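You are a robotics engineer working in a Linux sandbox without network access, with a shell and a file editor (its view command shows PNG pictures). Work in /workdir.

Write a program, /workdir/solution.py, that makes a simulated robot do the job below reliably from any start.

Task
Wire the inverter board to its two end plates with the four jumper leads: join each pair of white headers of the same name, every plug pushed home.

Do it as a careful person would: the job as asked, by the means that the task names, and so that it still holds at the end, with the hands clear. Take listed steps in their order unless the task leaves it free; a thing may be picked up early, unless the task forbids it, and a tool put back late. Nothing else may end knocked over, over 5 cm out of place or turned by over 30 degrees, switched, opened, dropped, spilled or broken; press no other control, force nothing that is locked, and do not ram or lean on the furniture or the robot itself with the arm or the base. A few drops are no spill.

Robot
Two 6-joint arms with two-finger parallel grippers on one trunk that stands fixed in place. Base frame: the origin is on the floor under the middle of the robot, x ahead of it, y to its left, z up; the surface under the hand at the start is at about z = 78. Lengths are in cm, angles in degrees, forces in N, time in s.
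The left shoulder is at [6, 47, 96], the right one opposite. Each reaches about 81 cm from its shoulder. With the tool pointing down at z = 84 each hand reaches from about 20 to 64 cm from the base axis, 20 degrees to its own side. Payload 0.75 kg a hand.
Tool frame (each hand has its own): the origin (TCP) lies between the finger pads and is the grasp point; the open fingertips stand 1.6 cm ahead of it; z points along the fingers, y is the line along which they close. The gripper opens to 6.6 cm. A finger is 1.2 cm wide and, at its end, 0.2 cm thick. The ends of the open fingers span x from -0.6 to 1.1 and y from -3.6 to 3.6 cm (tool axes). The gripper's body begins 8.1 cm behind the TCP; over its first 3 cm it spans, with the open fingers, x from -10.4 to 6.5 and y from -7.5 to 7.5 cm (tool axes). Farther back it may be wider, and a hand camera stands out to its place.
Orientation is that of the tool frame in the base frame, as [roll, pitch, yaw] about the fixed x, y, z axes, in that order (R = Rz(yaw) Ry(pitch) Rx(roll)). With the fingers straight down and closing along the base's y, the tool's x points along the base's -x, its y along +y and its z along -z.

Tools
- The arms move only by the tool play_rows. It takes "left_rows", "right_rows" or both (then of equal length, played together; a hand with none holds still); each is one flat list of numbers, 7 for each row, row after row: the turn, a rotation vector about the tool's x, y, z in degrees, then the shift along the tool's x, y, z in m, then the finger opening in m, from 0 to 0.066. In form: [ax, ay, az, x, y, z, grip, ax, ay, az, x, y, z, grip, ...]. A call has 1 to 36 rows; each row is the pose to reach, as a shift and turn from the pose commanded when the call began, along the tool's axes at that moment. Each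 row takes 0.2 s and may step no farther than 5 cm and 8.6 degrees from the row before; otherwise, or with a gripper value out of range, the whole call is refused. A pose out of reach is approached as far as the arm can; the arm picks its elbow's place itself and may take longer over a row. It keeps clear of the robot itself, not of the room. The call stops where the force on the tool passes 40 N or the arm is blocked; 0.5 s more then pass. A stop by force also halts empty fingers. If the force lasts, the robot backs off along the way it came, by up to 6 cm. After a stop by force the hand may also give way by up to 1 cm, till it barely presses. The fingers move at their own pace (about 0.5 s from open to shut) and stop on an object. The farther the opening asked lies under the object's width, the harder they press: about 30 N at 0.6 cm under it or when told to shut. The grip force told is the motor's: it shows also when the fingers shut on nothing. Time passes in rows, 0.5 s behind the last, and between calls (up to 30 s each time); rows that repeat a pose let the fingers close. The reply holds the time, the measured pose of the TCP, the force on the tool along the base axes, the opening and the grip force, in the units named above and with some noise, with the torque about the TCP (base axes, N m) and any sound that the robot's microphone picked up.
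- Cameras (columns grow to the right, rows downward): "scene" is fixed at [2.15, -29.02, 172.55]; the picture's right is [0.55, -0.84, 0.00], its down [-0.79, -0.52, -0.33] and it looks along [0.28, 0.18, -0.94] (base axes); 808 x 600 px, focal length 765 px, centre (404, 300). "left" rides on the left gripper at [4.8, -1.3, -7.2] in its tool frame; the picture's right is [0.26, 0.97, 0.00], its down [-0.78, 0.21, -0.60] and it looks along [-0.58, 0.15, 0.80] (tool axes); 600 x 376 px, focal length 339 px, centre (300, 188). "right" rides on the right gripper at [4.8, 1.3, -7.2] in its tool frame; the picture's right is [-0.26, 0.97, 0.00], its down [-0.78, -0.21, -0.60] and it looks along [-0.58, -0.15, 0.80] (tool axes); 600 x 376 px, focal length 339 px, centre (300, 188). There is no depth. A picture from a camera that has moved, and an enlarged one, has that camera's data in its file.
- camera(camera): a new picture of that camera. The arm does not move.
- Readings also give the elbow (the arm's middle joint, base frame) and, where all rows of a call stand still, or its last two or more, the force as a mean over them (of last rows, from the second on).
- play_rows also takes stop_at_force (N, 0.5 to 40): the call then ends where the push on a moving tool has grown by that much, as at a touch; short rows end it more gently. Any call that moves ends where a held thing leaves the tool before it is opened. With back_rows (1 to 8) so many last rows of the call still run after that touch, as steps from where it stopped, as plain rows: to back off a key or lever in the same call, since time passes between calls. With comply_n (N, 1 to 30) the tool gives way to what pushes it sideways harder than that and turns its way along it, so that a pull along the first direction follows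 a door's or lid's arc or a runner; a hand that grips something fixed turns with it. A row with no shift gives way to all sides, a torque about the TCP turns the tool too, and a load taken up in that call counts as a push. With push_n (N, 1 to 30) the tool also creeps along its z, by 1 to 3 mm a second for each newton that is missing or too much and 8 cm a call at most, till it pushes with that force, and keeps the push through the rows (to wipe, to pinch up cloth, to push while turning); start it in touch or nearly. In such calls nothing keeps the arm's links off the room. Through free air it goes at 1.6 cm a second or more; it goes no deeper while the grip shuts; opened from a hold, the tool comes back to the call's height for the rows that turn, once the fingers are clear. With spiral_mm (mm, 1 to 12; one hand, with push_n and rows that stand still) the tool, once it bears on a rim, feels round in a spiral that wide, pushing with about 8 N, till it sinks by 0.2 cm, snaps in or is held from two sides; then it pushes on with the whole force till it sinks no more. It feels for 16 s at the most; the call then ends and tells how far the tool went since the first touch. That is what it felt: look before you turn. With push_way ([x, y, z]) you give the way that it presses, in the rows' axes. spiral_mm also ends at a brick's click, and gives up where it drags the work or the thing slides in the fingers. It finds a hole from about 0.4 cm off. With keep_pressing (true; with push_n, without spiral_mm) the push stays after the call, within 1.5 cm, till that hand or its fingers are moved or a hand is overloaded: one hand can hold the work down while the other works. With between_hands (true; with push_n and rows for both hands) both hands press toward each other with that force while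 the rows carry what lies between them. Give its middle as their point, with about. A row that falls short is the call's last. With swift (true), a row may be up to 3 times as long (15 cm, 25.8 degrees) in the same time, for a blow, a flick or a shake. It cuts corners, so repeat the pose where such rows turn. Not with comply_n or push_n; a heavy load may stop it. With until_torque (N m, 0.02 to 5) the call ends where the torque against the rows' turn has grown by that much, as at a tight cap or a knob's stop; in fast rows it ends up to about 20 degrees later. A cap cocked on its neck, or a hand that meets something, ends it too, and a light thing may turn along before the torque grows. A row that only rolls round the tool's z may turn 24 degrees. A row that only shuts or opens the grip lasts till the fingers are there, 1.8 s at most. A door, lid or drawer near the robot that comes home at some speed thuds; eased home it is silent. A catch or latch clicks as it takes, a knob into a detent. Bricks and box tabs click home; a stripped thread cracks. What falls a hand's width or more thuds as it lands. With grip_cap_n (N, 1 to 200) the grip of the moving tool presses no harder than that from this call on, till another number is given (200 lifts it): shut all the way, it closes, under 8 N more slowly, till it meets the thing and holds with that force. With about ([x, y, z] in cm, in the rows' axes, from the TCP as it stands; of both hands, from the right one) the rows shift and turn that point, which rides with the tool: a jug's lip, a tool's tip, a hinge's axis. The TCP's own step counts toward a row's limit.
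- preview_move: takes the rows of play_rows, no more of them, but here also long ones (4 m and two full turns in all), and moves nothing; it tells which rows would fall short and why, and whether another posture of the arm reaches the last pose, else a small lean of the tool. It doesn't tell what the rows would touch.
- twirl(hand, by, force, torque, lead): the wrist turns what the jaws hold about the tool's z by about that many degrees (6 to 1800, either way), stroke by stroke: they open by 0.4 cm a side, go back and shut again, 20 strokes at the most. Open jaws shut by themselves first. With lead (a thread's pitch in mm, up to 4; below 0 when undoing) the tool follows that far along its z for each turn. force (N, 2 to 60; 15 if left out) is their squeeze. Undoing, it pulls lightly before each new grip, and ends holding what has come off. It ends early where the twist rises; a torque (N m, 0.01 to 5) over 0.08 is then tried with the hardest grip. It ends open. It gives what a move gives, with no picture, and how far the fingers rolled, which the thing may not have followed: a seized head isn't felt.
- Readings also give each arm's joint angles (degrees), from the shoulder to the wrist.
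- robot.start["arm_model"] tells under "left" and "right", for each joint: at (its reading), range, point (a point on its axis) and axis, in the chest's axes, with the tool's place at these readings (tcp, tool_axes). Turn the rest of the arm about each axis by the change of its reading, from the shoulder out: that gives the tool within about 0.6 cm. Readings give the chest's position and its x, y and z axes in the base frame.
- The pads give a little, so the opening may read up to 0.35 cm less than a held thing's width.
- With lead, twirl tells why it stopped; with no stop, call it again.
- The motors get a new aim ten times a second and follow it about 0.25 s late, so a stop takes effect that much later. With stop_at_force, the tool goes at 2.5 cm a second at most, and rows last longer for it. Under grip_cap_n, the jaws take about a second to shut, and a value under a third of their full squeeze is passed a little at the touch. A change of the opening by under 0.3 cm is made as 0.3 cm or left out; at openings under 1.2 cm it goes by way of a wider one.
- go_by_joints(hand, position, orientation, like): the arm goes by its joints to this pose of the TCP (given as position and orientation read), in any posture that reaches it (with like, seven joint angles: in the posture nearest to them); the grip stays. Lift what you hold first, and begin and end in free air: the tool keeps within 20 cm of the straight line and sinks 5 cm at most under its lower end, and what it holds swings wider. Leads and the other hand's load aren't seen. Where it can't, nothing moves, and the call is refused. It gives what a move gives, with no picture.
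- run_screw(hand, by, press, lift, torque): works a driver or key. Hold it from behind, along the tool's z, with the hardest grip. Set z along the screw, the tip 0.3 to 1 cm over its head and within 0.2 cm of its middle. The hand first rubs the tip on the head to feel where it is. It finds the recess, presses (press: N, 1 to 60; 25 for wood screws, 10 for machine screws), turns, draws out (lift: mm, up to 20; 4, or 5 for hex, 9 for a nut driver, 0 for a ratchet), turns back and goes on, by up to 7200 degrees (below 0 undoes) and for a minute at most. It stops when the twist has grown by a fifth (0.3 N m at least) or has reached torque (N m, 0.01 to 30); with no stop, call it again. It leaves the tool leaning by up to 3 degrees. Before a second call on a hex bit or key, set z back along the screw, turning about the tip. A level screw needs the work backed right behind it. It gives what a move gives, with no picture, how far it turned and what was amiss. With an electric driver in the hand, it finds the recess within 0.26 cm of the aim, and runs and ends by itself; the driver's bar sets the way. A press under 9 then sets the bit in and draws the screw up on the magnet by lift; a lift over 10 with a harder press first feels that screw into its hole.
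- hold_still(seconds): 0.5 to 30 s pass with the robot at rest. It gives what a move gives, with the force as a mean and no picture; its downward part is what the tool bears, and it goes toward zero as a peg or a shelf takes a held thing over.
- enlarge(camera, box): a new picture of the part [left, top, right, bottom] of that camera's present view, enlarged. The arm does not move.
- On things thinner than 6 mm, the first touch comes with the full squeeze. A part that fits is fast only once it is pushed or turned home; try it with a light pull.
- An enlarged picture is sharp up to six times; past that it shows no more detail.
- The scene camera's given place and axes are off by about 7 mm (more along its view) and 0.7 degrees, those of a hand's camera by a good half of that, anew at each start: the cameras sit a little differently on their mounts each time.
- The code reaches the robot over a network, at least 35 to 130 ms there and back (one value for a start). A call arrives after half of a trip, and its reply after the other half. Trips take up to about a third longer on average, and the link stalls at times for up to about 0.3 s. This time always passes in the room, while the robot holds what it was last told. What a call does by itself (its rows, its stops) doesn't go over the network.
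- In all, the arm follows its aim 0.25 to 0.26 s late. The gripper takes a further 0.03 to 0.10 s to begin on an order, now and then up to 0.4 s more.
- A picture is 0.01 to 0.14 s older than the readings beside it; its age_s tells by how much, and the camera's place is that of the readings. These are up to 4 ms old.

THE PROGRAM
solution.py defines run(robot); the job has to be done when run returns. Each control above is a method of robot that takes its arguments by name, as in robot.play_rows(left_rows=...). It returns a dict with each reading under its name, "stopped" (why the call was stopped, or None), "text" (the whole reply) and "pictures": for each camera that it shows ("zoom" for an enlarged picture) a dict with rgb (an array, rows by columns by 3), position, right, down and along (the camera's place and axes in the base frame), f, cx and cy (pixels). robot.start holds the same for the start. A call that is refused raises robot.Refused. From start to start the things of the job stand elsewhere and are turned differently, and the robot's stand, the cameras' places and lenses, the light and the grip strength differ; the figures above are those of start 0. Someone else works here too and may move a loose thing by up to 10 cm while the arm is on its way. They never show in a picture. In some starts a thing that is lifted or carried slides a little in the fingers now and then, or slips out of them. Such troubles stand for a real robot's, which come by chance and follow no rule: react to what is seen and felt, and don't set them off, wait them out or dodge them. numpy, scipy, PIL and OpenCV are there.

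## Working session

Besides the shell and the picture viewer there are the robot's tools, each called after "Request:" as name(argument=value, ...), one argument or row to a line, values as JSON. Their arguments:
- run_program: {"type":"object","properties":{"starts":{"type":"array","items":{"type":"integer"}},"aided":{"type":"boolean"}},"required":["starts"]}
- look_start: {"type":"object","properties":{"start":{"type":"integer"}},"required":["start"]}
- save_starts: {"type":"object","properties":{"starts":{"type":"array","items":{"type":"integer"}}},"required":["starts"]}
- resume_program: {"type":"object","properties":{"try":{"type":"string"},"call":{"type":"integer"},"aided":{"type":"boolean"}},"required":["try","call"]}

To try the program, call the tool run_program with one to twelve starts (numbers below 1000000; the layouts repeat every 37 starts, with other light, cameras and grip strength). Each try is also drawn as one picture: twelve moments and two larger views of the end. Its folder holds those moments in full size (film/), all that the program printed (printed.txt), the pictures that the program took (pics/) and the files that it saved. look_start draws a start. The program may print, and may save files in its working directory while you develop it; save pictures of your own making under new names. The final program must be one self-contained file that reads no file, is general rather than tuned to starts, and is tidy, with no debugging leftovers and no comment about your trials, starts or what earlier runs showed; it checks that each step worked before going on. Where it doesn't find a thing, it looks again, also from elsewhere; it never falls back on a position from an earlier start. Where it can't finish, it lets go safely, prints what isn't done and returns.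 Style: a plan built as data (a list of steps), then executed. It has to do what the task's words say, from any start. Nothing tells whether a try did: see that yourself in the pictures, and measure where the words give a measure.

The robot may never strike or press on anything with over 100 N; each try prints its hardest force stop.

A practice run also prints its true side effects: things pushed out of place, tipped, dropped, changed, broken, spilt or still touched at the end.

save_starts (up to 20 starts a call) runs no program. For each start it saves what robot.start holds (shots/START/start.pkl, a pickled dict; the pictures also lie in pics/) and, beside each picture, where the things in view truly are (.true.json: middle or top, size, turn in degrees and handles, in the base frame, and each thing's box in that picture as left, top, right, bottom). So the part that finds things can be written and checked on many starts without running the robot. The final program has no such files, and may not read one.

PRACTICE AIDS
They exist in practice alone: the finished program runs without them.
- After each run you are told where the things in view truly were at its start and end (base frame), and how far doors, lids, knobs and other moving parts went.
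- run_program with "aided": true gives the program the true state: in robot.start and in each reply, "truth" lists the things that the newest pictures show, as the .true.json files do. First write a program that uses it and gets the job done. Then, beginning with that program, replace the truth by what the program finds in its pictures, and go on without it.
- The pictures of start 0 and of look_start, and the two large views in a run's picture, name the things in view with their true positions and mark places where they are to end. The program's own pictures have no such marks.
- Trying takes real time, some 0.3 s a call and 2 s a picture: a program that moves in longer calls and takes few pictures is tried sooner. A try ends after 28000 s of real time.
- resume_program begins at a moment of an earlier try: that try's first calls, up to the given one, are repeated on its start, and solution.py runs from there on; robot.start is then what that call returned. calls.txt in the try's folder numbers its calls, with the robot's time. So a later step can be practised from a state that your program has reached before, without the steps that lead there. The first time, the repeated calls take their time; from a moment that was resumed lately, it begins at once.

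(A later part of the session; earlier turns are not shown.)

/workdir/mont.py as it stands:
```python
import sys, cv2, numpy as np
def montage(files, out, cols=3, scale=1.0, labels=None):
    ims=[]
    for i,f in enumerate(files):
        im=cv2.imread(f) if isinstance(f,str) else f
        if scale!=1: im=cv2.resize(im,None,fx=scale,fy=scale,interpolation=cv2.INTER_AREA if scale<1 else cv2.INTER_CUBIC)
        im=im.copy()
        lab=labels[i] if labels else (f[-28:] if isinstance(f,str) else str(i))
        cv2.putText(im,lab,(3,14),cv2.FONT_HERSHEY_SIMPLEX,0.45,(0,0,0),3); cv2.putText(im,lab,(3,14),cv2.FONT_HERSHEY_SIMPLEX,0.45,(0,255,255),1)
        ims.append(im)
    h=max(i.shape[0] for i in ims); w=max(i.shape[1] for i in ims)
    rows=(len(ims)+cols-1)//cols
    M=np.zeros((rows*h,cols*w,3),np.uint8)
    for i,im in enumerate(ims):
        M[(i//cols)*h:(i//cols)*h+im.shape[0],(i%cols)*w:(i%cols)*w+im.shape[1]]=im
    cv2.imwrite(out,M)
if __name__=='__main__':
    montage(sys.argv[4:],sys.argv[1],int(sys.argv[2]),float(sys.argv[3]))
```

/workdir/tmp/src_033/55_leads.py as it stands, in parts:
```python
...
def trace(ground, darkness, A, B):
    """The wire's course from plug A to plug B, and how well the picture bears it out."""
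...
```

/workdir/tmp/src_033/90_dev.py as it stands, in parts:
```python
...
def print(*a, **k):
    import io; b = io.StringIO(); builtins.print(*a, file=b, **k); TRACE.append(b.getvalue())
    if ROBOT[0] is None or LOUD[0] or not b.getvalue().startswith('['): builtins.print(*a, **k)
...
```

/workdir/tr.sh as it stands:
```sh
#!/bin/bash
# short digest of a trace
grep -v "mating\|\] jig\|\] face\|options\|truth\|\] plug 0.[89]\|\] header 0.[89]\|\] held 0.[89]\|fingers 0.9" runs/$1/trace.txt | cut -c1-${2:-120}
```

```bash
cd /workdir && ./tr.sh 035_start7 110 | head -120
```

```text
[12] votes [0. 0.]
[16] votes [ 0.31 -1.1 ]
[24] leads 8 [(array([-6., 14.]), 2, 0.67, 0), (array([-12.,  15.]), 2, 0.67, 0), (array([ -4., -20.]), 2, 0.3
[24] grasp 0.08 40 0
[27] grasp 0.49 40 0
[32] landed [-0.01  0.16 -0.09]
[33] grip 0.94 33.2
[46] tip [ 0.02 -0.39  0.67] [-6.08  8.91  0.44] 0.95 40 [-5.8  5.   3.5]
[48] tip [ 0.04 -0.27  0.12] [-6.02  8.81  0.05] 0.94 40 [-1.7  3.   7.4]
[50] tip [ 0.03 -0.27  0.13] [-6.27  8.8   0.14] 0.95 40 [-2.   0.6 12.3]
[53] tip [ 0.09 -0.23  0.11] [-5.05 11.38  0.78] 0.95 37 [-7.7  3.7 16.3]
[56] tip [ 0.3  -0.06  0.13] [-6.46 11.65  1.29] 0.95 33 [-1.9  1.7 14.9]
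[61] tip [-0.19  0.18  0.67] [-6.16  9.83  1.31] 0.95 32 [ 1.8 -1.   5.1]
[63] tip [-0.04  0.07  0.09] [-5.94  9.36  0.29] 0.95 32 [-3.5  1.7 13.4]
[66] tip [0.1  0.09 0.12] [-4.54 16.9   0.  ] 0.94 23 [-6.3  5.4 18.4]
left hand, first_end: the left hand cannot reach [36.7 23.7 82.3]
[66] TROUBLE the left hand cannot reach [36.7 23.7 82.3]
[86] leads 9 [(array([-7., 15.]), 2, 0.67, 0), (array([-6., 14.]), 2, 0.63, 0)]
[86] grasp 0.28 40 0
[88] grasp 0.53 40 0
[93] landed [-0.12  0.09  0.09]
[94] grip 0.94 32.7
[107] tip [-0.01 -0.37  0.7 ] [-6.08  8.8   0.57] 0.96 40 [-6.3  4.3  4.3]
[109] tip [-0.09 -0.16  0.04] [-6.44  9.27  0.35] 0.95 40 [-1.8  0.4  9.5]
[112] tip [-0.07 -0.   -0.24] [-4.97 14.81  0.63] 0.95 34 [-7.6  7.3 11.2]
[114] tip [-0.22 -0.28 -0.43] [ 0.13  3.   -1.38] 0.66 31 [-0.8 -2.6  8.7]
[115] pushed 4 False
[116] tip [-0.03 -0.32 -0.58] [-0.33  0.9  -1.45] 0.8 29 [-6.7  2.7 19.1]
[117] pushed 9 False
[118] tip [ 0.01 -0.34 -0.6 ] [ 0.02 -0.67 -1.06] 0.73 29 [-10.7   7.7  23.2]
[119] pushed 14 True
[120] tip [-0.01 -0.36 -0.98] [-0.19  0.51 -1.32] 0.73 28 [-6.6  5.2 19.8]
[125] seat 0.83 [-0.14 -0.52 -0.09 -0.14 -0.35  1.26] 0.0 [0.83 0.68 0.75 0.48 0.61 0.54 0.45 0.53 0.5  0.51]
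[129] ends [(array([36.82,  8.12, 80.6 ]), array([-0.25, -0.75, -0.61]), array([-0.96,  0.11,  0.26]), 0.93)] 
[129] grasp 1.21 40 0
[132] grasp 1.09 40 8
[139] landed [0.14 0.13 0.27]
[141] landed [0.03 0.27 0.17]
left hand, second_end: the left arm was stopped: stopped in row 1 (left hand): the force on the tool passed it
[142] TROUBLE the left arm was stopped: stopped in row 1 (left hand): the force on the tool passed its limit a
[159] renew 0.35 0.7 [-0.09 -0.24 -0.41  0.32  0.3  -0.39]
[162] ends [(array([36.83,  8.07, 80.59]), array([-0.25, -0.76, -0.6 ]), array([-0.96,  0.1 ,  0.28]), 0.92)] 
[162] grasp 1.26 40 0
[165] grasp 1.14 40 8
[172] landed [0.13 0.04 0.15]
[173] grip 0.94 33.2
[181] renew 1.76 2.38 [ 1.93 -0.4  -0.11  0.   -0.43  0.63]
[183] held 0.73 [-0.    0.01 -0.   -0.72 -0.09  0.61]
[189] tip [-0.55 -1.03  0.95] [-6.75  9.16  0.19] 0.96 40 [-5.3 12.8  3.3]
[191] tip [-0.62 -0.95  0.11] [-6.98  9.49 -0.28] 0.95 40 [0.5 0.3 5.1]
[196] tip [-0.75 -0.89  0.91] [-7.16  9.59 -0.41] 0.96 40 [0.3 0.  4.1]
[198] tip [-0.59 -0.77  0.13] [-6.99  9.17 -0.47] 0.95 40 [ 1.2 -1.6  4.7]
[200] tip [-0.61 -0.75  0.11] [-6.6   9.1  -0.84] 0.95 40 [0.1 1.  7.7]
[205] tip [-0.78 -0.82  0.82] [-7.37  9.36 -0.86] 0.95 40 [ 2.6 -6.  -0.7]
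[207] tip [-0.69 -0.66  0.13] [-6.82  9.25 -0.88] 0.94 40 [-1.3  1.6  5.4]
[209] tip [-0.6  -0.69  0.12] [-6.79  9.02 -1.07] 0.91 40 [-2.7  4.2  6.1]
[216] renew 1.57 1.95 [ 1.55  0.08 -0.51 -0.12 -0.32  0.37]
[218] held 0.78 [ 0.01 -0.   -0.    0.21  0.26 -0.27]
[224] tip [-0.61 -1.26  1.14] [-7.26  8.94 -1.39] 0.96 40 [-5.6 12.5  4.5]
[226] tip [-0.72 -1.12  0.29] [-7.62  9.17 -1.62] 0.95 40 [1.7 1.9 3.9]
[228] tip [-0.78 -1.03  0.11] [-6.97  9.17 -1.94] 0.95 40 [2.3 1.6 4.6]
[233] tip [-0.79 -1.14  0.96] [-7.41  9.49 -2.22] 0.96 40 [ 5.1 -7.5 -6.8]
[235] tip [-0.67 -1.    0.19] [-7.37  9.09 -1.82] 0.94 40 [0.  3.4 4.4]
[237] tip [-0.68 -0.99  0.14] [-7.13  9.1  -2.16] 0.95 40 [0.7 0.9 2.5]
[242] tip [-0.69 -1.06  1.  ] [-7.72  9.45 -2.42] 0.96 40 [  5.9 -10.3  -7. ]
[244] tip [-0.73 -0.83  0.18] [-7.28  9.39 -2.45] 0.95 40 [-2.5  3.9  3.2]
[246] tip [-0.75 -0.83  0.13] [-6.96  9.24 -2.66] 0.94 40 [-2.6  5.4  6.8]
[253] renew 1.31 1.73 [ 1.22 -0.17 -0.27  0.3  -0.39  0.06]
[255] held 0.77 [ 0.02 -0.   -0.    0.05  0.34 -0.13]
[261] tip [-0.57 -1.35  1.39] [-7.73  9.3  -2.79] 0.96 40 [-5.5 13.7  2.9]
[263] tip [-0.78 -1.16  0.32] [-7.84  9.52 -2.69] 0.95 40 [-0.5  5.7  2.5]
[265] tip [-0.76 -1.16  0.19] [-7.87  9.45 -2.82] 0.95 40 [1.7 1.5 3.2]
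[270] tip [-0.83 -1.19  1.21] [-8.48  9.77 -3.31] 0.96 40 [ 4.8 -7.5 -7.6]
[272] tip [-0.8  -1.05  0.32] [-8.29  9.57 -2.8 ] 0.95 40 [-1.2  2.6  3.7]
[274] tip [-0.81 -1.03  0.13] [-7.52  9.52 -3.89] 0.95 40 [0.7 2.8 4.8]
[279] tip [-0.63 -1.1   1.  ] [-8.11  9.82 -3.3 ] 0.96 40 [ 4.5 -8.2 -6. ]
[281] tip [-0.56 -1.03  0.47] [-8.37  9.52 -3.45] 0.94 40 [-0.1 -1.   4.8]
[283] tip [-0.62 -0.94  0.31] [-7.91  9.69 -3.81] 0.94 40 [ 1.  -0.5  4.5]
[288] held 0.76 [ 0.   -0.   -0.    0.04  0.04  0.19]
[294] tip [-0.43 -1.38  1.59] [-8.98  9.43 -3.97] 0.96 40 [-5.2  6.4  3.4]
[296] tip [-0.53 -0.76  0.45] [-8.46  9.36 -3.55] 0.95 40 [-0.3 -0.3  2.9]
[298] tip [-0.63 -0.68  0.16] [-7.79  9.88 -4.09] 0.87 40 [ 0.  -0.2  4.2]
left hand, second_end: the plug does not enter the header
[301] TROUBLE the plug does not enter the header
[319] renew 2.13 5.91 [-1.96 -0.04 -1.29 -3.5   1.67  2.82]
[330] votes [ 0.65 -0.19]
[337] leads 5 [(array([ -5., -18.]), 2, 0.77, 0), (array([ -9., -20.]), 2, 0.76, 0), (array([-5., 16.]), 1, 0.
[337] grasp 0.22 40 0
[340] grasp 0.36 33 0
[345] landed [ 0.19  0.06 -0.09]
[347] landed [-0.09 -0.04 -0.24]
[349] landed [ 0.16 -0.05 -0.11]
[350] grip 0.94 33.0
[363] tip [-0.08 -0.14  0.55] [ 5.65  8.79 -0.67] 0.95 33 [-4.9 -6.7  4. ]
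[365] tip [-0.04  0.   -0.14] [ 5.91  9.29 -1.13] 0.95 33 [-2.3 -4.8  6.8]
[367] tip [ 0.01  0.   -0.19] [ 5.82  9.05 -0.68] 0.95 33 [-2.   0.4  6.3]
[369] tip [-0.01  0.01 -0.3 ] [-0.49 -0.12 -0.4 ] 0.94 33 [ -7.3 -11.7  10.9]
[370] pushed 4 False
[371] tip [ 0.   -0.01 -0.6 ] [-1.61  4.27  0.01] 0.91 28 [-4.9 -1.9 15.9]
[372] pushed 9 True
[373] tip [ 0.05 -0.01 -0.89] [-0.09 -0.1   0.  ] 0.91 28 [-1.4  0.2 15.7]
[378] seat 0.93 [ 0.01 -0.09 -0.03 -0.15 -0.81 -0.11] 0.0 [0.93 0.75 0.72 0.68 0.64 0.64 0.47 0.44 0.41 0.38]
[382] ends [(array([35.22,  1.55, 78.84]), array([-0.41,  0.58, -0.71]), array([-0.91, -0.22,  0.35]), 0.9)] [
[382] grasp 0.49 54 8
[384] grasp 0.5 54 8
[389] landed [ 0.08 -0.03  0.04]
[390] grip 0.95 32.7
[400] tip [-0.22 -0.09  0.52] [ 5.46  9.08 -0.8 ] 0.95 53 [ -6.4 -11.8   1.9]
[402] tip [-0.15  0.19  0.02] [ 5.32  8.92 -0.85] 0.95 53 [-3.4 -4.4  9.9]
[405] tip [-0.02 -0.   -0.17] [ 4.55  9.89 -1.35] 0.95 52 [1.5 3.3 7.7]
[407] tip [ 0.07 -0.01 -0.37] [-0.54 -0.23 -0.13] 0.95 52 [-3.3 -9.3  8.2]
[408] pushed 4 False
[409] tip [ 0.03 -0.01 -0.67] [-1.61 -0.08 -0.41] 0.95 52 [-5.1 -7.1 14.1]
[410] pushed 9 True
[411] tip [ 0.04 -0.02 -0.87] [-0.63  0.24 -0.73] 0.95 52 [1.4 4.3 8.8]
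[416] seat 0.96 [-0.09 -0.05 -0.02 -0.27  1.28 -0.43] 0.0 [0.96 0.79 0.72 0.7  0.64 0.53 0.48 0.47 0.47 0.45]
[424] leads 3 [(array([ -9., -20.]), 2, 0.76, 0), (array([-5., 16.]), 1, 0.0, 0)]
[424] grasp 0.08 40 0
[426] grasp 0.08 40 0
[431] landed [ 0.16 -0.04 -0.12]
```

```bash
cd /workdir && grep "header" runs/035_start7/trace.txt | head -12 | cut -c1-120; python3 mont.py tmp/m1.png 3 0.7 runs/035_start7/dbg_0{41,44,48,66}_*.jpg runs/035_start7/dbg_1{14,20,29,41,89}_*.jpg; ls runs/035_start7/dbg_0[4-6]*
```

```text
[41] header 0.93 [-1.66 -1.15  0.68 -0.27 -0.62 -1.97] [0.06 0.01 0.05]
[44] header 0.98 [-0.05 -0.01 -0.12 -0.22  0.58 -0.29] [0.01 0.   0.01]
[102] header 0.95 [-1.64 -1.12  0.65 -0.2  -0.65 -1.87] [0.06 0.01 0.05]
[105] header 0.99 [-0.08 -0.06 -0.09 -0.28  0.63 -0.35] [0.01 0.   0.01]
[184] header 0.97 [ 0.87 -1.1   1.07 -0.71 -1.45  0.33] [0.03 0.01 0.02]
[187] header 0.97 [ 0.02  0.14 -0.06  0.06  0.57 -0.09] [0.01 0.   0.  ]
[219] header 0.97 [ 0.23 -0.35  0.31 -0.16 -0.52  0.43] [0.03 0.01 0.02]
[222] header 0.98 [-0.04  0.06 -0.1   0.04  0.57 -0.13] [0.01 0.   0.  ]
[256] header 0.96 [ 0.29 -0.42  0.31 -0.2  -0.63  0.45] [0.03 0.01 0.02]
[259] header 0.98 [-0.06  0.11 -0.09  0.08  0.69 -0.06] [0.01 0.   0.  ]
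[289] header 0.96 [ 0.34 -0.41  0.36 -0.27 -0.63  0.4 ] [0.02 0.01 0.02]
[292] header 0.98 [-0.04  0.1  -0.11  0.06  0.71 -0.  ] [0.01 0.   0.  ]
runs/035_start7/dbg_040_held.jpg
runs/035_start7/dbg_041_header.jpg
runs/035_start7/dbg_044_header.jpg
runs/035_start7/dbg_046_mating.jpg
runs/035_start7/dbg_048_mating.jpg
runs/035_start7/dbg_050_mating.jpg
runs/035_start7/dbg_053_mating.jpg
runs/035_start7/dbg_056_mating.jpg
runs/035_start7/dbg_061_mating.jpg
runs/035_start7/dbg_063_mating.jpg
runs/035_start7/dbg_066_mating.jpg
```

View /workdir/tmp/m1.png

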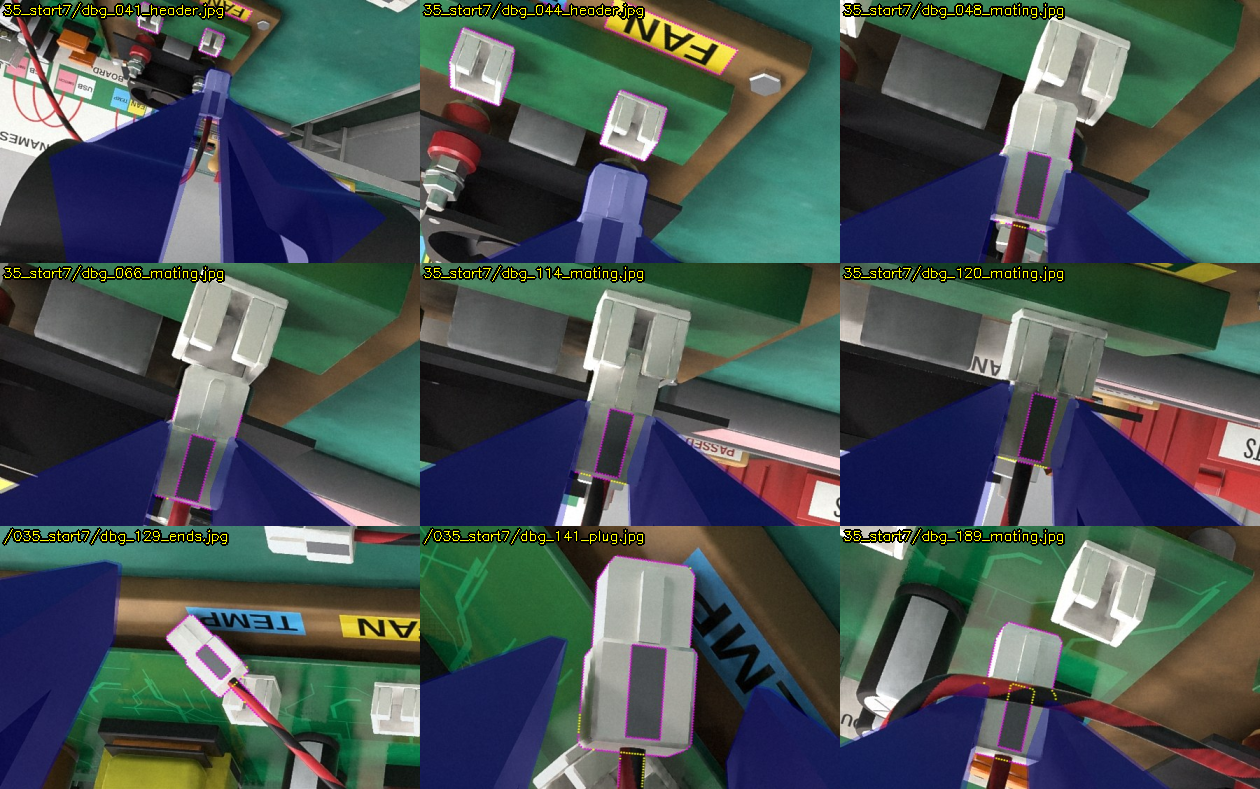

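```bash
cd /workdir && cat t4.py; python3 t4.py 035_start7 left 42 68 | cut -c1-200; grep -h "^\[4[5-9]\]\|^\[10[6-9]\]\|^\[11[0-9]\]" runs/035_start7/trace.txt | cut -c1-130
```

```text
from lib import *
run,side,a,b=sys.argv[1],sys.argv[2],int(sys.argv[3]),int(sys.argv[4])
log=load(run); st={r[0]:r[1] for t,r in log if t=='state'}
class Rb: pass
rb=Rb(); rb.start=log[0][1]; ch=Chain(rb.start,side)
for t,r in log[1:]:
    if isinstance(r,dict) and r.get('name')=='play_rows' and a<=r['call']<=b and side+'_rows' in r['args'] and r['call'] in st:
        h=st[r['call']][side=='right'][1]
        print(r['call'],h['pose'][:3,3],'miss',showstep(offset(ch.pose(h['aim']),h['pose'])),'q',np.round(np.degrees(h['q'])),'F',h['force'],r['stopped'] or '',*extra(r))
42 [33.03 23.19 86.49] miss [ 0.19  0.09  0.38 -0.27 -0.7   0.4 ] q [ 58.   4. 140. -82.  31. 130.] F [-0.4  0.7  3.8] 
45 [37.04 23.35 84.1 ] miss [-0.19  0.08  0.12  0.24 -0.43 -0.07] q [ 50.  11. 136. -93.  26. 136.] F [-5.8  5.   3.5] 
47 [37.05 23.49 83.47] miss [ 0.36 -0.58  0.89 -0.79 -1.13 -0.6 ] q [ 50.  12. 137. -98.  25. 140.] F [-1.7  3.   7.4] 
49 [37.03 23.49 83.45] miss [ 0.4  -0.66  1.04 -1.15 -1.15 -0.73] q [ 50.  12. 137. -99.  25. 141.] F [-2.   0.6 12.3] 
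51 [37.1  23.51 83.43] miss [-0.19 -0.78  0.78 -0.76 -0.88 -1.06] q [ 50.  12. 137. -99.  26. 141.] F [-8.1  3.6 11.3] 
52 [37.17 23.47 83.39] miss [ 0.36 -0.53  1.18 -0.58 -1.69 -0.58] q [  50.   13.  137. -100.   26.  142.] F [-7.7  3.7 16.3] 
54 [37.23 23.72 83.22] miss [ 0.27 -0.79  0.87 -1.07 -0.97 -0.68] q [  50.   13.  139. -110.   28.  152.] F [ 1.3 -1.   8. ] 
55 [37.28 23.7  83.19] miss [ 0.7  -0.34  1.15 -0.87 -1.65  0.12] q [  50.   14.  139. -111.   28.  153.] F [-1.9  1.7 14.9] 
57 [37.29 23.71 83.21] miss [ 0.01  0.01  0.02  0.51 -0.17 -0.11] q [  50.   14.  139. -110.   29.  152.] F [-0.1 -0.7 -1.9] 
58 [37.29 23.74 83.22] miss [ 0.    0.03  0.01  0.21  0.01 -0.09] q [  50.   14.  138. -110.   29.  151.] F [-0.7 -0.1 -2. ] 
59 [37.31 23.8  84.16] miss [-0.1   0.33 -0.46  0.81  0.33  0.32] q [  50.   12.  138. -106.   28.  147.] F [ 0.9 -2.  -8.4] 
60 [36.7  23.89 83.71] miss [ 0.39 -0.13  0.49 -0.47 -0.48  0.28] q [  52.   13.  141. -113.   32.  156.] F [ 1.8 -1.   5.1] 
62 [36.73 23.76 83.06] miss [ 0.51 -0.25  0.77 -0.66 -1.03 -0.  ] q [  52.   15.  141. -118.   34.  161.] F [-3.5  1.7 13.4] 
64 [36.9  23.71 83.01] miss [-0.12  0.09  0.47  0.05 -0.37 -0.15] q [  52.   16.  141. -118.   35.  161.] F [-12.7  11.   15.3] 
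65 [37.05 23.73 82.92] miss [ 0.44 -0.12  1.02 -0.69 -1.83  0.14] q [  52.   16.  141. -120.   36.  163.] F [-6.3  5.4 18.4] 
67 [37.06 23.66 82.96] miss [ 0.01 -0.07  0.04  0.33 -0.09 -0.52] q [  52.   16.  141. -120.   36.  162.] F [-2.4 -0.5  1.5] 
68 [37.06 23.66 82.96] miss [ 0.  -0.   0.  -0.   0.   0.1] q [  52.   16.  141. -120.   36.  162.] F [-0.7  0.8 -1.1] 
[46] tip [ 0.02 -0.39  0.67] [-6.08  8.91  0.44] 0.95 40 [-5.8  5.   3.5]
[48] tip [ 0.04 -0.27  0.12] [-6.02  8.81  0.05] 0.94 40 [-1.7  3.   7.4]
[107] tip [-0.01 -0.37  0.7 ] [-6.08  8.8   0.57] 0.96 40 [-6.3  4.3  4.3]
[109] tip [-0.09 -0.16  0.04] [-6.44  9.27  0.35] 0.95 40 [-1.8  0.4  9.5]
[112] mating 0.92 [ 0.08  0.01 -0.03 -0.8   5.89 -0.63]
[112] tip [-0.07 -0.   -0.24] [-4.97 14.81  0.63] 0.95 34 [-7.6  7.3 11.2]
[114] mating 0.83 [ 0.07 -0.01 -0.02  0.04  3.16  1.08]
[114] tip [-0.22 -0.28 -0.43] [ 0.13  3.   -1.38] 0.66 31 [-0.8 -2.6  8.7]
[115] pushed 4 False
[116] tip [-0.03 -0.32 -0.58] [-0.33  0.9  -1.45] 0.8 29 [-6.7  2.7 19.1]
[117] pushed 9 False
[118] tip [ 0.01 -0.34 -0.6 ] [ 0.02 -0.67 -1.06] 0.73 29 [-10.7   7.7  23.2]
[119] pushed 14 True
```

```bash
cd /workdir && cat > ins2.py <<'E'
import re,glob,sys,numpy as np
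rows=[]
for pat in sys.argv[1:]:
  for f in sorted(glob.glob(f'runs/{pat}*/trace.txt')):
    seq=[]
    for l in open(f):
        m=re.match(r'\[(\d+)\] tip \[(.*?)\] \[(.*?)\] (\S+) (\S+)',l)
        if m: seq.append(('t',int(m[1]),np.array(m[2].split(),float),np.array(m[3].split(),float),float(m[4]),int(m[5])))
        elif 'pushed' in l: seq.append(('p',))
        elif '] header' in l or 'TROUBLE' in l: seq.append(('h',))
    # split in attempts
    i=0; cur=None; last=0
    for e in seq:
        if e[0]=='t':
            if cur is None or (e[1]-last>=5): cur=dict(f=f.split('/')[1],t=[],ok=False); rows.append(cur)
            if not cur['ok']: cur['t'].append(e)
            last=e[1]
        elif e[0]=='p':
            if cur: cur['ok']=True
        else: cur=None
for r in rows:
    t=r['t']
    if len(t)<2 or (t[0][2][0]<-0.5): continue
    print(r['f'][:3]+r['f'][9:],t[0][1],'OK ' if r['ok'] else 'bad',t[0][5],'>',t[-1][5],' '.join('(%.2f %.2f %.2f)'%tuple(e[2]) for e in t[:5]).replace('0.','.'), len(t))
E
python3 ins2.py 035 | awk '$3=="bad" || NR%4==0' | cut -c1-130; python3 ins2.py 035 | awk '{print $3}' | sort | uniq -c
```

```text
0350 240 OK  44 > 39 (-.21 .17 .55) (-.07 -.01 -.05) (-.04 .01 -.23) (.00 .00 -.35) 4
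0350 426 bad 53 > 53 (-.20 .22 .61) (-.10 .34 .04) 2
0350 433 OK  53 > 51 (-.25 .04 .75) (-.23 -.01 .03) (-.08 -.01 -.15) (-.05 .00 -.26) (-.07 .01 -.29) 5
0351 49 bad 36 > 35 (-.37 -.05 .43) (-.16 -.24 .03) (.38 .36 .06) 3
0351 59 bad 35 > 35 (-.33 -.30 .88) (-.51 -.39 .07) 2
0351 66 bad 35 > 35 (-.22 -.06 .84) (-.36 -.12 .04) (.23 .29 .06) 3
0351 89 OK  35 > 35 (-.25 -.05 .89) (-.33 -.04 .03) (-.04 .00 -.15) (.07 .01 -.29) 4
0351 286 OK  38 > 36 (-.22 .01 .73) (-.12 .01 -.02) (-.09 .01 -.19) (-.10 .00 -.28) 4
0354 81 bad 43 > 43 (-.21 .07 .58) (-.06 .16 -.02) (.00 -.00 -.23) (.47 .19 .02) 4
0354 260 OK  52 > 49 (-.14 .05 .48) (-.09 -.00 -.02) (-.05 .01 -.17) (.05 -.02 -.37) 4
0355 113 bad 46 > 42 (-.33 -.10 .50) (-.41 .05 .07) (-.20 .01 .01) (-.01 .00 -.23) (.22 .31 -.32) 5
0355 290 bad 40 > 36 (-.15 .06 .61) (-.10 .20 .03) (-.06 .01 -.18) (.28 .23 .11) 4
0357 46 bad 40 > 33 (.02 -.39 .67) (.04 -.27 .12) (.03 -.27 .13) (.09 -.23 .11) (.30 -.06 .13) 5
0357 61 bad 32 > 23 (-.19 .18 .67) (-.04 .07 .09) (.10 .09 .12) 3
0357 294 bad 40 > 40 (-.43 -1.38 1.59) (-.53 -.76 .45) (-.63 -.68 .16) 3
0357 400 OK  53 > 52 (-.22 -.09 .52) (-.15 .19 .02) (-.02 -.00 -.17) (.07 -.01 -.37) 4
0357 598 bad 31 > 31 (.30 -.35 .66) (.23 -.23 .10) 2
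0357 605 bad 31 > 18 (.05 .17 .77) (.01 .03 .06) (.16 .04 .10) 3
0357 615 bad 14 > 15 (-.15 .05 .75) (.04 .21 -.06) 2
0358 204 OK  55 > 53 (-.47 -.04 .41) (-.24 .21 .04) (-.05 -.00 -.17) (.06 -.02 -.31) 4
     31 OK
     13 bad
```

```bash
cd /workdir && grep -h "^\[8[1-9]\] tip" runs/035_start4/trace.txt | cut -c1-100;  grep -h "^\[29[0-9]\] tip" runs/035_start5/trace.txt | cut -c1-100; grep -h "^\[\(49\|5[0-9]\)\] tip" runs/035_start1/trace.txt | cut -c1-100; python3 t4.py 035_start4 right 80 88 | cut -c1-150;  python3 mont.py tmp/m1.png 3 0.7 runs/035_start4/dbg_0{83,86,88}_*.jpg runs/035_start5/dbg_2{95,97}_*.jpg runs/035_start5/dbg_123_*.jpg runs/035_start1/dbg_05{1,4}_*.jpg runs/035_start1/dbg_071_*.jpg
```

```text
[81] tip [-0.21  0.07  0.58] [ 5.93  9.56 -0.45] 0.95 43 [-9.2 -3.6  3.8]
[83] tip [-0.06  0.16 -0.02] [ 6.44  9.27 -0.6 ] 0.95 43 [0.6 0.9 8.3]
[86] tip [ 0.   -0.   -0.23] [ 5.79 10.35 -0.6 ] 0.96 41 [-0.2  0.8  7.6]
[88] tip [0.47 0.19 0.02] [ 1.02 -1.91 -0.7 ] 0.37 43 [7.3 3.3 6.9]
[290] tip [-0.15  0.06  0.61] [ 6.28  9.45 -0.96] 0.95 40 [-8.9 -6.9  2.9]
[292] tip [-0.1   0.2   0.03] [ 6.58  9.05 -0.84] 0.95 40 [-2.3  0.4 10. ]
[295] tip [-0.06  0.01 -0.18] [ 6.16 12.13 -0.79] 0.95 37 [1.9 2.2 6.8]
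[297] tip [0.28 0.23 0.11] [ 0.66  0.52 -0.45] 0.46 36 [ 2.3  0.8 11.6]
[49] tip [-0.37 -0.05  0.43] [-6.07  9.16  0.57] 0.95 36 [-4.4  7.7  3.7]
[51] tip [-0.16 -0.24  0.03] [-6.4   9.28  0.26] 0.95 35 [-2.5  1.3  7.6]
[54] tip [0.38 0.36 0.06] [-4.98  8.77  0.98] 0.93 35 [-3.1  5.5 12.9]
[59] tip [-0.33 -0.3   0.88] [-6.37  8.84  0.74] 0.96 35 [  5.4 -10.5  -6.5]
80 [ 53.54 -31.41  84.38] miss [-0.25 -0.    0.07  0.12  0.38 -0.16] q [ 23.  23. 112. -51.  15.  67.] F [-9.2 -3.6  3.8] 
82 [ 53.72 -31.38  83.8 ] miss [ 0.55  0.23  0.91  0.56 -1.17 -0.09] q [ 23.  24. 112. -57.  14.  73.] F [0.6 0.9 8.3] 
84 [ 53.83 -31.52  83.68] miss [-0.06  0.81  0.47  0.86 -0.4   0.41] q [ 23.  24. 112. -59.  14.  75.] F [-3.9  0.   5.1] 
85 [ 53.86 -31.5   83.57] miss [ 0.5   0.16  0.85  0.29 -0.92 -0.17] q [ 23.  24. 112. -60.  14.  75.] F [-0.2  0.8  7.6] 
87 [ 53.58 -30.98  83.78] miss [ 0.89  0.47  1.48  1.06 -1.99 -0.32] q [  27.   25.  118. -113.   22.  127.] F [7.3 3.3 6.9] 
```

View /workdir/tmp/m1.png

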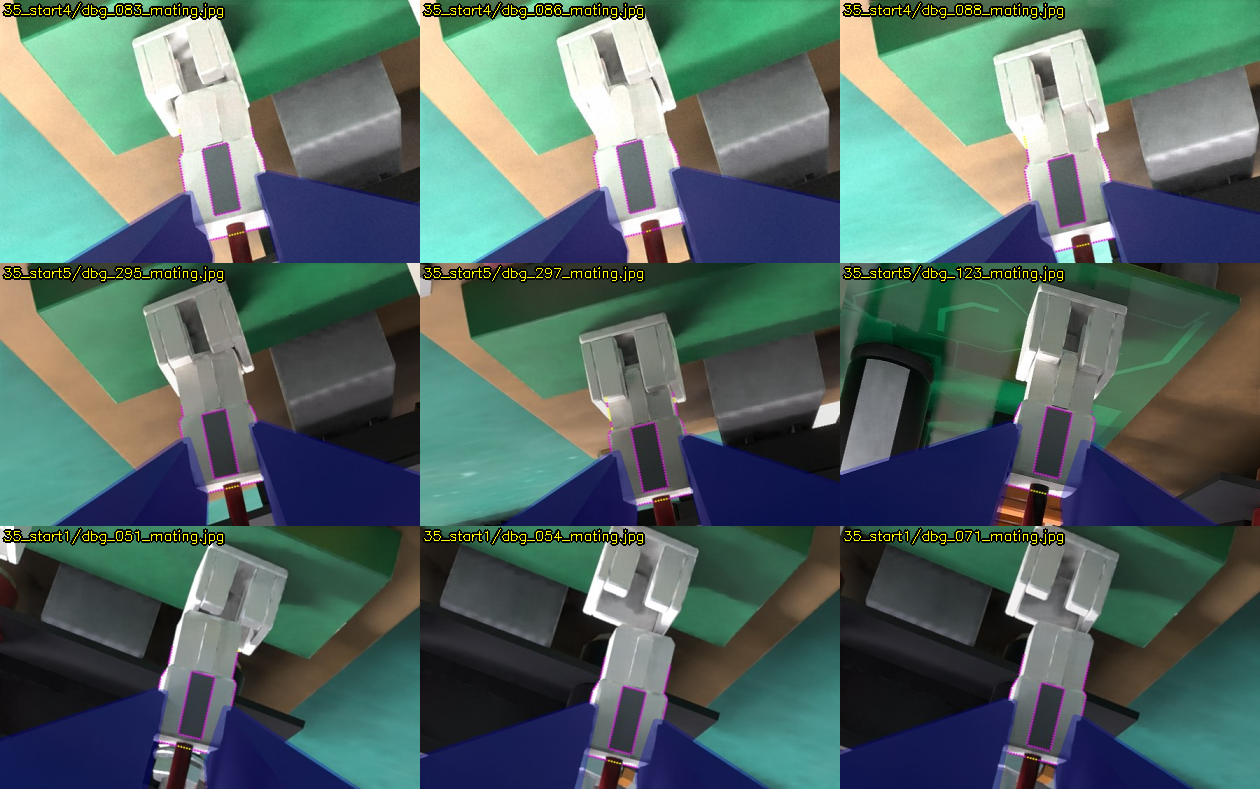

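```bash
cd /workdir && sed -n '1,200p' runs/035_start8/trace.txt | awk -F'[][]' '$2+0>=28 && $2+0<=106' | grep -v "options" | cut -c1-130; python3 mont.py tmp/m1.png 3 0.7 runs/035_start8/dbg_0{5,6}*.jpg runs/035_start8/dbg_10[0-5]*.jpg
```

```text
[28] plug 0.95 [-0.04  0.   -0.03 -0.05  0.12  0.01]
[28] landed [-0.05  0.   -0.08]
[29] grip 0.95 30.9
[30] held 0.93 [-0.01 -0.    0.08  0.42  0.85  0.02]
[36] held 0.82 [ 0.02  0.   -0.   -0.46  0.14  0.35]
[37] header 0.94 [ 0.04 -0.05  0.34  2.68 -1.93 -0.03] [0.07 0.01 0.06]
[40] header 0.98 [ 0.04 -0.02  0.09  0.44  0.73  0.53] [0.01 0.   0.01]
[42] tip [-0.05  0.02  0.65] [-5.95  9.37  0.55] 0.95 39 [-8.5  8.2  3.1]
[44] tip [-0.08  0.   -0.05] [-5.45  9.24  1.  ] 0.95 39 [ 1.3 -2.2  6.4]
[47] mating 0.91 [ 0.05 -0.01 -0.    0.48  3.02  0.14]
[47] tip [-0.03 -0.   -0.21] [-6.55 12.08  0.44] 0.95 36 [-6.   5.4  8.4]
[49] mating 0.89 [ 0.07 -0.   -0.01  0.19  4.36 -0.08]
[49] tip [-0.07 -0.   -0.31] [-0.62  3.99  0.33] 0.94 32 [ 1.7 -1.8 11.6]
[50] pushed 4 False
[51] mating 0.89 [ 0.08  0.   -0.03 -0.13  3.63  0.32]
[51] tip [ 0.02  0.01 -0.4 ] [ 0.41  3.04 -0.09] 0.92 28 [-5.   1.6 16.8]
[52] pushed 9 False
[53] mating 0.89 [ 0.12 -0.   -0.18  0.43  6.35  0.43]
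[53] tip [-0.06  0.   -0.52] [-0.45  6.33 -0.23] 0.91 22 [-1.3 -0.1 17.4]
[54] pushed 14 True
[55] mating 0.87 [ 0.08 -0.01 -0.07  0.3   1.24 -0.02]
[55] tip [-0.11 -0.11 -0.77] [-0.49  3.4   0.04] 0.69 21 [ 0.3 -2.7 20.1]
[60] seat 0.79 [-0.26 -0.18  0.19 -0.12  1.06  1.27] 0.0 [0.79 0.75 0.78 0.64 0.64 0.61 0.6  0.58 0.56 0.55]
[61] TROUBLE the plug has not stayed in the header
[73] jig 0.83 [46.62 -2.69 79.27  1.42  1.17 -2.63]
[73] leads 7 [(array([-5., -0.]), 2, 0.68, 0), (array([-12.,  16.]), 2, 0.65, 0)]
[73] grasp 0.08 40 0
[75] plug 0.93 [ 0.36 -0.83  0.05  0.22  2.46  1.59]
[75] grasp 0.08 40 0
[77] plug 0.94 [-0.05  0.05 -0.05  0.24  0.01  0.22]
[80] plug 0.94 [-0.01  0.01 -0.07 -0.08 -0.05 -0.  ]
[80] landed [-0.05 -0.12 -0.14]
[81] grip 0.95 30.9
[82] held 0.93 [-0.   -0.13  0.07  0.52  0.97 -0.02]
[88] held 0.82 [ 0.01  0.   -0.   -0.57  0.07  0.52]
[89] header 0.94 [-0.01  0.51  0.39  2.81 -1.69 -0.41] [0.07 0.01 0.06]
[92] header 0.98 [-0.03 -0.03 -0.02  0.29  0.57  0.27] [0.01 0.   0.01]
[94] mating 0.79 [ 0.12  0.02  0.06 -1.32  7.3  -0.99]
[94] tip [-0.7  -0.32  0.71] [-4.5  16.6   0.55] 0.88 32 [-13.6   9.9   7.8]
[96] mating 0.80 [ 0.34  0.01 -0.06 -1.66 11.39 -1.04]
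[96] tip [-0.85 -0.51  0.56] [-4.6  19.96 -0.15] 0.86 21 [-3.   0.  12.6]
[98] mating 0.79 [ 0.36  0.01 -0.16  0.55 31.83  2.19]
[98] tip [-1.   -0.78  1.05] [-6.83 39.7  -3.95] 0.76 -11 [-2.7 -0.8 14.7]
[103] mating 0.76 [ 0.28  0.    0.01  1.42 24.73  1.88]
[103] tip [-0.78 -0.59  1.62] [-7.97 59.28 -1.86] 0.62 -36 [-9.2  9.2 10.5]
[105] mating 0.60 [ 0.48 -0.15 -0.15  0.45 23.54  2.27]
[105] TROUBLE the plug in the fingers cannot be made out
```

View /workdir/tmp/m1.png

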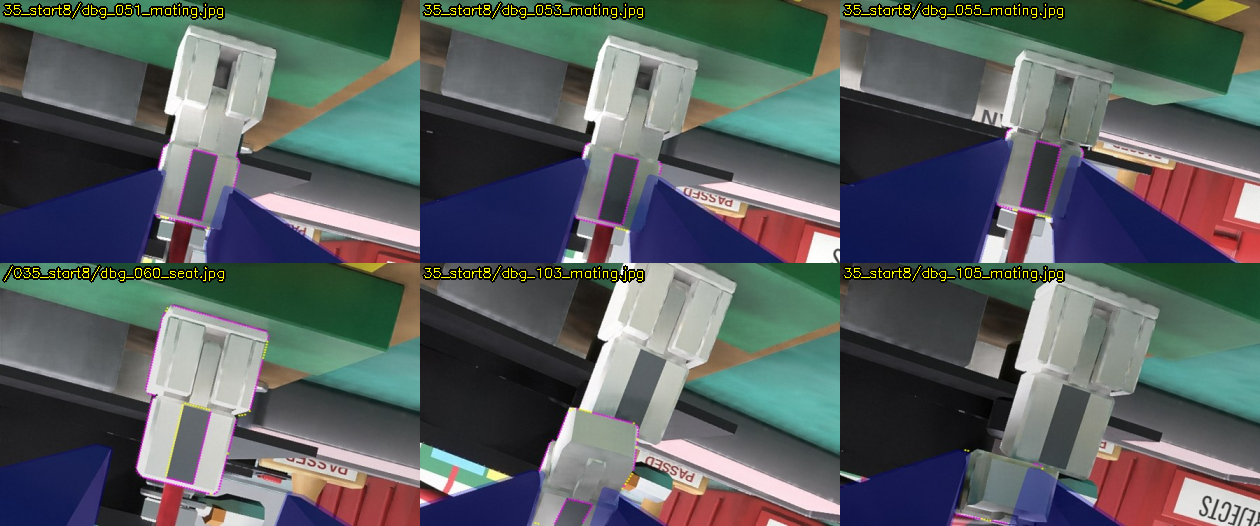

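```bash
cd /workdir && grep -n "ends\|TROUBLE\|landed" runs/035_start0/trace.txt | sed 's/array//g' | cut -c1-190 | sed -n '1,26p'; python3 t4.py 035_start7 left 136 143 | cut -c1-170; ls runs/035_start0/film | head -20
```

```text
14:[33] landed [ 0.09 -0.19  0.05]
31:[67] ends [(([35.14, -7.88, 79.05]), ([-0.61, -0.51, -0.6 ]), ([ 0.19,  0.64, -0.74]), 0.64)] [-4.23  5.06 -1.31]
32:[68] ends [(([ 59.14, -18.6 ,  78.12]), ([-0.35, -0.93, -0.13]), ([-0.47,  0.3 , -0.83]), 0.22)] [19.33 -6.6  -2.19]
33:[69] ends [(([ 57.6 , -10.52,  78.99]), ([ 0.33, -0.94, -0.13]), ([-0.87, -0.35,  0.35]), 0.34)] [18.11  1.52 -1.18]
34:[70] ends [(([47.09, -8.59, 78.95]), ([-0.16, -0.1 , -0.98]), ([ 0.31,  0.94, -0.15]), 0.45)] [ 7.68  3.88 -1.29]
36:[73] ends [(([34.75, -7.88, 79.  ]), ([-0.74, -0.55, -0.38]), ([ 0.26,  0.29, -0.92]), 0.85)] [-4.34  4.93 -1.1 ]
37:[74] ends [(([43.86, -7.37, 78.93]), ([-0.12, -0.09, -0.99]), ([-0.01,  1.  , -0.09]), 0.51)] [ 4.77  5.13 -1.29]
38:[75] ends [(([38.66, -8.7 , 79.71]), ([-0.18, -0.12, -0.98]), ([ 0.81,  0.54, -0.22]), 0.32)] [-0.46  3.97 -0.46]
39:[76] ends [(([38.55,  0.86, 79.25]), ([-0.19, -0.11, -0.98]), ([-0.39,  0.92, -0.03]), 0.34)] [-0.24 13.53 -0.76]
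41:[79] ends [(([35.32, -8.26, 79.05]), ([-0.16, -0.61, -0.78]), ([-0.99,  0.07,  0.15]), 0.71)] [-3.98  5.   -1.4 ]
47:[86] landed [-0.05  0.04 -0.09]
71:[128] landed [-0.01  0.01 -0.08]
87:[162] ends [(([ 56.48, -15.73,  79.26]), ([ 0.32, -0.93, -0.15]), ([-0.86, -0.35,  0.38]), 0.35)] [16.95 -3.52 -0.88]
88:[163] ends [(([55.73, -9.41, 78.95]), ([-0.3 , -0.27, -0.91]), ([-0.15,  0.96, -0.24]), 0.21)] [16.43  2.83 -1.08]
89:[164] ends [(([43.64, -7.52, 80.36]), ([-0.21, -0.13, -0.97]), ([-0.05,  0.99, -0.13]), 0.29)] [4.4  5.12 0.19]
90:[165] ends [(([56.53, -4.4 , 79.01]), ([ 0.34, -0.93, -0.14]), ([-0.84, -0.37,  0.4 ]), 0.23)] [17.41  7.81 -0.91]
92:[168] ends [(([39.87, -9.83, 78.97]), ([ 0.13, -0.42, -0.9 ]), ([-0.99,  0.04, -0.16]), 0.24)] [ 0.71  3.3  -1.36]
93:[169] ends [(([ 37.48, -17.65,  78.63]), ([ 0.06, -0.99, -0.1 ]), ([-0.77,  0.02, -0.64]), 0.3)] [-1.97 -4.41 -1.87]
94:[170] ends [(([44.35, -8.71, 79.63]), ([-0.1 , -0.2 , -0.97]), ([-0.37,  0.92, -0.15]), 0.31)] [ 5.22  4.23 -0.6 ]
95:[171] ends [(([ 40.2 , -17.71,  79.07]), ([ 0.24, -0.64, -0.73]), ([-0.5 , -0.72,  0.48]), 0.42)] [ 0.74 -4.59 -1.38]
97:[174] ends [(([ 36.67, -20.82,  80.19]), ([ 0.21, -0.6 , -0.77]), ([-0.97, -0.01, -0.26]), 0.7)] [-2.43 -7.29 -0.45]
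98:[175] ends [(([ 36.5 , -16.8 ,  80.46]), ([ 0.24, -0.78, -0.58]), ([-0.95, -0.06, -0.32]), 0.69)] [-2.47 -3.26 -0.15]
99:[176] ends [(([ 30.29, -19.08,  80.02]), ([ 0.27, -0.76, -0.59]), ([-0.94, -0.33, -0.  ]), 0.6)] [-8.75 -5.33 -0.68]
100:[177] ends [(([ 46.4 , -14.8 ,  79.32]), ([ 0.26, -0.91, -0.33]), ([-0.39, -0.41,  0.82]), 0.34)] [ 7.51 -1.6  -1.17]
102:[177] TROUBLE the lead's free plug was not found
104:[180] ends [(([ 56.96, -15.5 ,  79.25]), ([ 0.29, -0.95, -0.13]), ([-0.87, -0.32,  0.37]), 0.39)] [17.43 -3.36 -0.88]
137 [34.28 11.01 81.56] miss [-0.19  0.22  0.04  0.16 -0.08 -0.14] q [  56.   22.  127. -135.   15. -150.] F [-4.3  6.5  5.2] 
138 [34.62 10.29 80.81] miss [-0.09  0.22  0.05  0.04 -0.1  -0.23] q [  56.   24.  125. -137.   15. -149.] F [-6.2  5.4  4.7] 
140 [34.73 10.45 80.73] miss [-0.28  0.18 -0.85  1.11  0.47 -0.24] q [  56.   24.  125. -137.   14. -149.] F [ 0.1 -5.5 -7.7] 
142 [34.8 10.4 81. ] miss [ 0.  0. -0. -0. -0. -0.] q [  56.   24.  125. -136.   14. -150.] F [0.2 1.9 2. ] stopped in row 1 (left hand): the force on the tool passed its
143 [34.74 10.27 81.05] miss [-0.06 -0.13  0.05 -0.22  0.   -0.36] q [  56.   24.  125. -138.   14. -148.] F [-0.5  2.8  2.5]  stops so far: 1, the hardest at 40 N
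00_0s.png
01_30s.png
02_54s.png
03_83s.png
04_108s.png
05_137s.png
06_173s.png
07_220s.png
08_277s.png
09_366s.png
10_461s.png
11_551s.png
```

```bash
cd /workdir && ls runs/035_start0/dbg_1[3-6]*; grep "TROUBLE" runs/035_start0/trace.txt | cut -c1-80; python3 t4.py 035_start0 left 128 140 | cut -c1-170; python3 mont.py tmp/m1.png 2 1 runs/035_start0/dbg_{135,136,161,167}_*.jpg
```

```text
runs/035_start0/dbg_130_held.jpg
runs/035_start0/dbg_136_held.jpg
runs/035_start0/dbg_137_header.jpg
runs/035_start0/dbg_140_header.jpg
runs/035_start0/dbg_142_mating.jpg
runs/035_start0/dbg_144_mating.jpg
runs/035_start0/dbg_147_mating.jpg
runs/035_start0/dbg_149_mating.jpg
runs/035_start0/dbg_151_mating.jpg
runs/035_start0/dbg_153_mating.jpg
runs/035_start0/dbg_158_seat.jpg
runs/035_start0/dbg_161_jig.jpg
runs/035_start0/dbg_162_ends.jpg
runs/035_start0/dbg_163_ends.jpg
runs/035_start0/dbg_164_ends.jpg
runs/035_start0/dbg_165_ends.jpg
runs/035_start0/dbg_167_jig.jpg
runs/035_start0/dbg_168_ends.jpg
runs/035_start0/dbg_169_ends.jpg
[177] TROUBLE the lead's free plug was not found
[195] TROUBLE the lead's free plug was not found
[268] TROUBLE the right arm was stopped: stopped in row 1 (right hand): the forc
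[475] TROUBLE the lead's free plug was not found
[493] TROUBLE the lead's free plug was not found
129 [31.03 -9.36 79.62] miss [ 0.27  0.1   0.42 -0.22 -0.62  0.12] q [ 61.  46.  81.  46.  23. 119.] F [-6.2 10.   4.5] 
131 [31.01 -9.21 81.04] miss [-0.01  0.23 -1.26  1.23  0.41  0.06] q [ 61.  44.  80.  42.  25. 124.] F [ 4.1 -7.6 -8.2] 
132 [30.57  0.2  94.77] miss [ 0.06 -0.21  0.44 -1.19  0.01 -0.06] q [ 80.  42.  63. -53.  90.  77.] F [ 0.8 -1.3  3.7] 
134 [30.86  0.64 87.99] miss [ 0.07 -0.12  0.46 -0.41 -0.44  0.04] q [ 79.  42.  76. -55.  76.  95.] F [-0.2 -4.3  2.7] 
135 [32.3   0.88 87.04] miss [ 0.03  0.04 -0.78  0.96 -0.33 -0.08] q [ 74.  34.  88. -51.  55. 109.] F [  4.1 -15.4  -4.4] 
138 [34.21  1.44 86.35] miss [ 0.1  -0.13  0.62 -0.62 -0.58  0.33] q [ 71.  34.  89. -52.  51. 109.] F [ 0.1 -1.2  3.5] [ WARN:0@0.005] global loadsave.cpp:275 findDecoder imread_('runs/035_start0/dbg_135_*.jpg'): can't open/read file: check file path/integrity
Traceback (most recent call last):
  File "/workdir/mont.py", line 18, in <module>
    montage(sys.argv[4:],sys.argv[1],int(sys.argv[2]),float(sys.argv[3]))
    ~~~~~~~^^^^^^^^^^^^^^^^^^^^^^^^^^^^^^^^^^^^^^^^^^^^^^^^^^^^^^^^^^^^^^
  File "/workdir/mont.py", line 7, in montage
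    im=im.copy()
       ^^^^^^^
AttributeError: 'NoneType' object has no attribute 'copy'
```

View /workdir/tmp/m1.png

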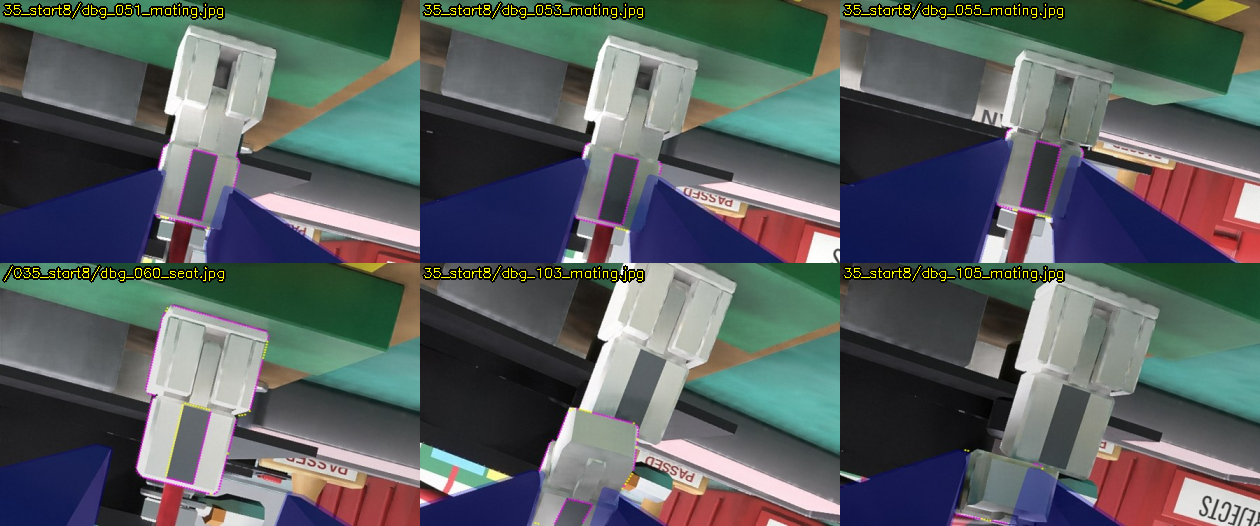

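```bash
cd /workdir && python3 mont.py tmp/m1.png 2 1 runs/035_start0/dbg_{137,161,167}_*.jpg; python3 - <<'E'
import cv2,numpy as np
a=cv2.imread('/workdir/tmp/m1.png'); b=cv2.imread('/workdir/runs/035_start0/film/05_137s.png'); print(b.shape)
h,w=b.shape[:2]; c=cv2.resize(b[int(h*.15):int(h*.5),int(w*.3):int(w*.72)],(600,376)); a[376:,600:]=c; cv2.imwrite('/workdir/tmp/m1.png',a)
E
grep "^\[12[0-9]\] options\|^\[11[0-9]\] options" runs/035_start0/trace.txt | sed 's/array//g'
```

```text
(400, 640, 3)
[120] options [(1.46, ([-7.89,  1.85])), (1.65, ([-9.07, 22.62]))]
```

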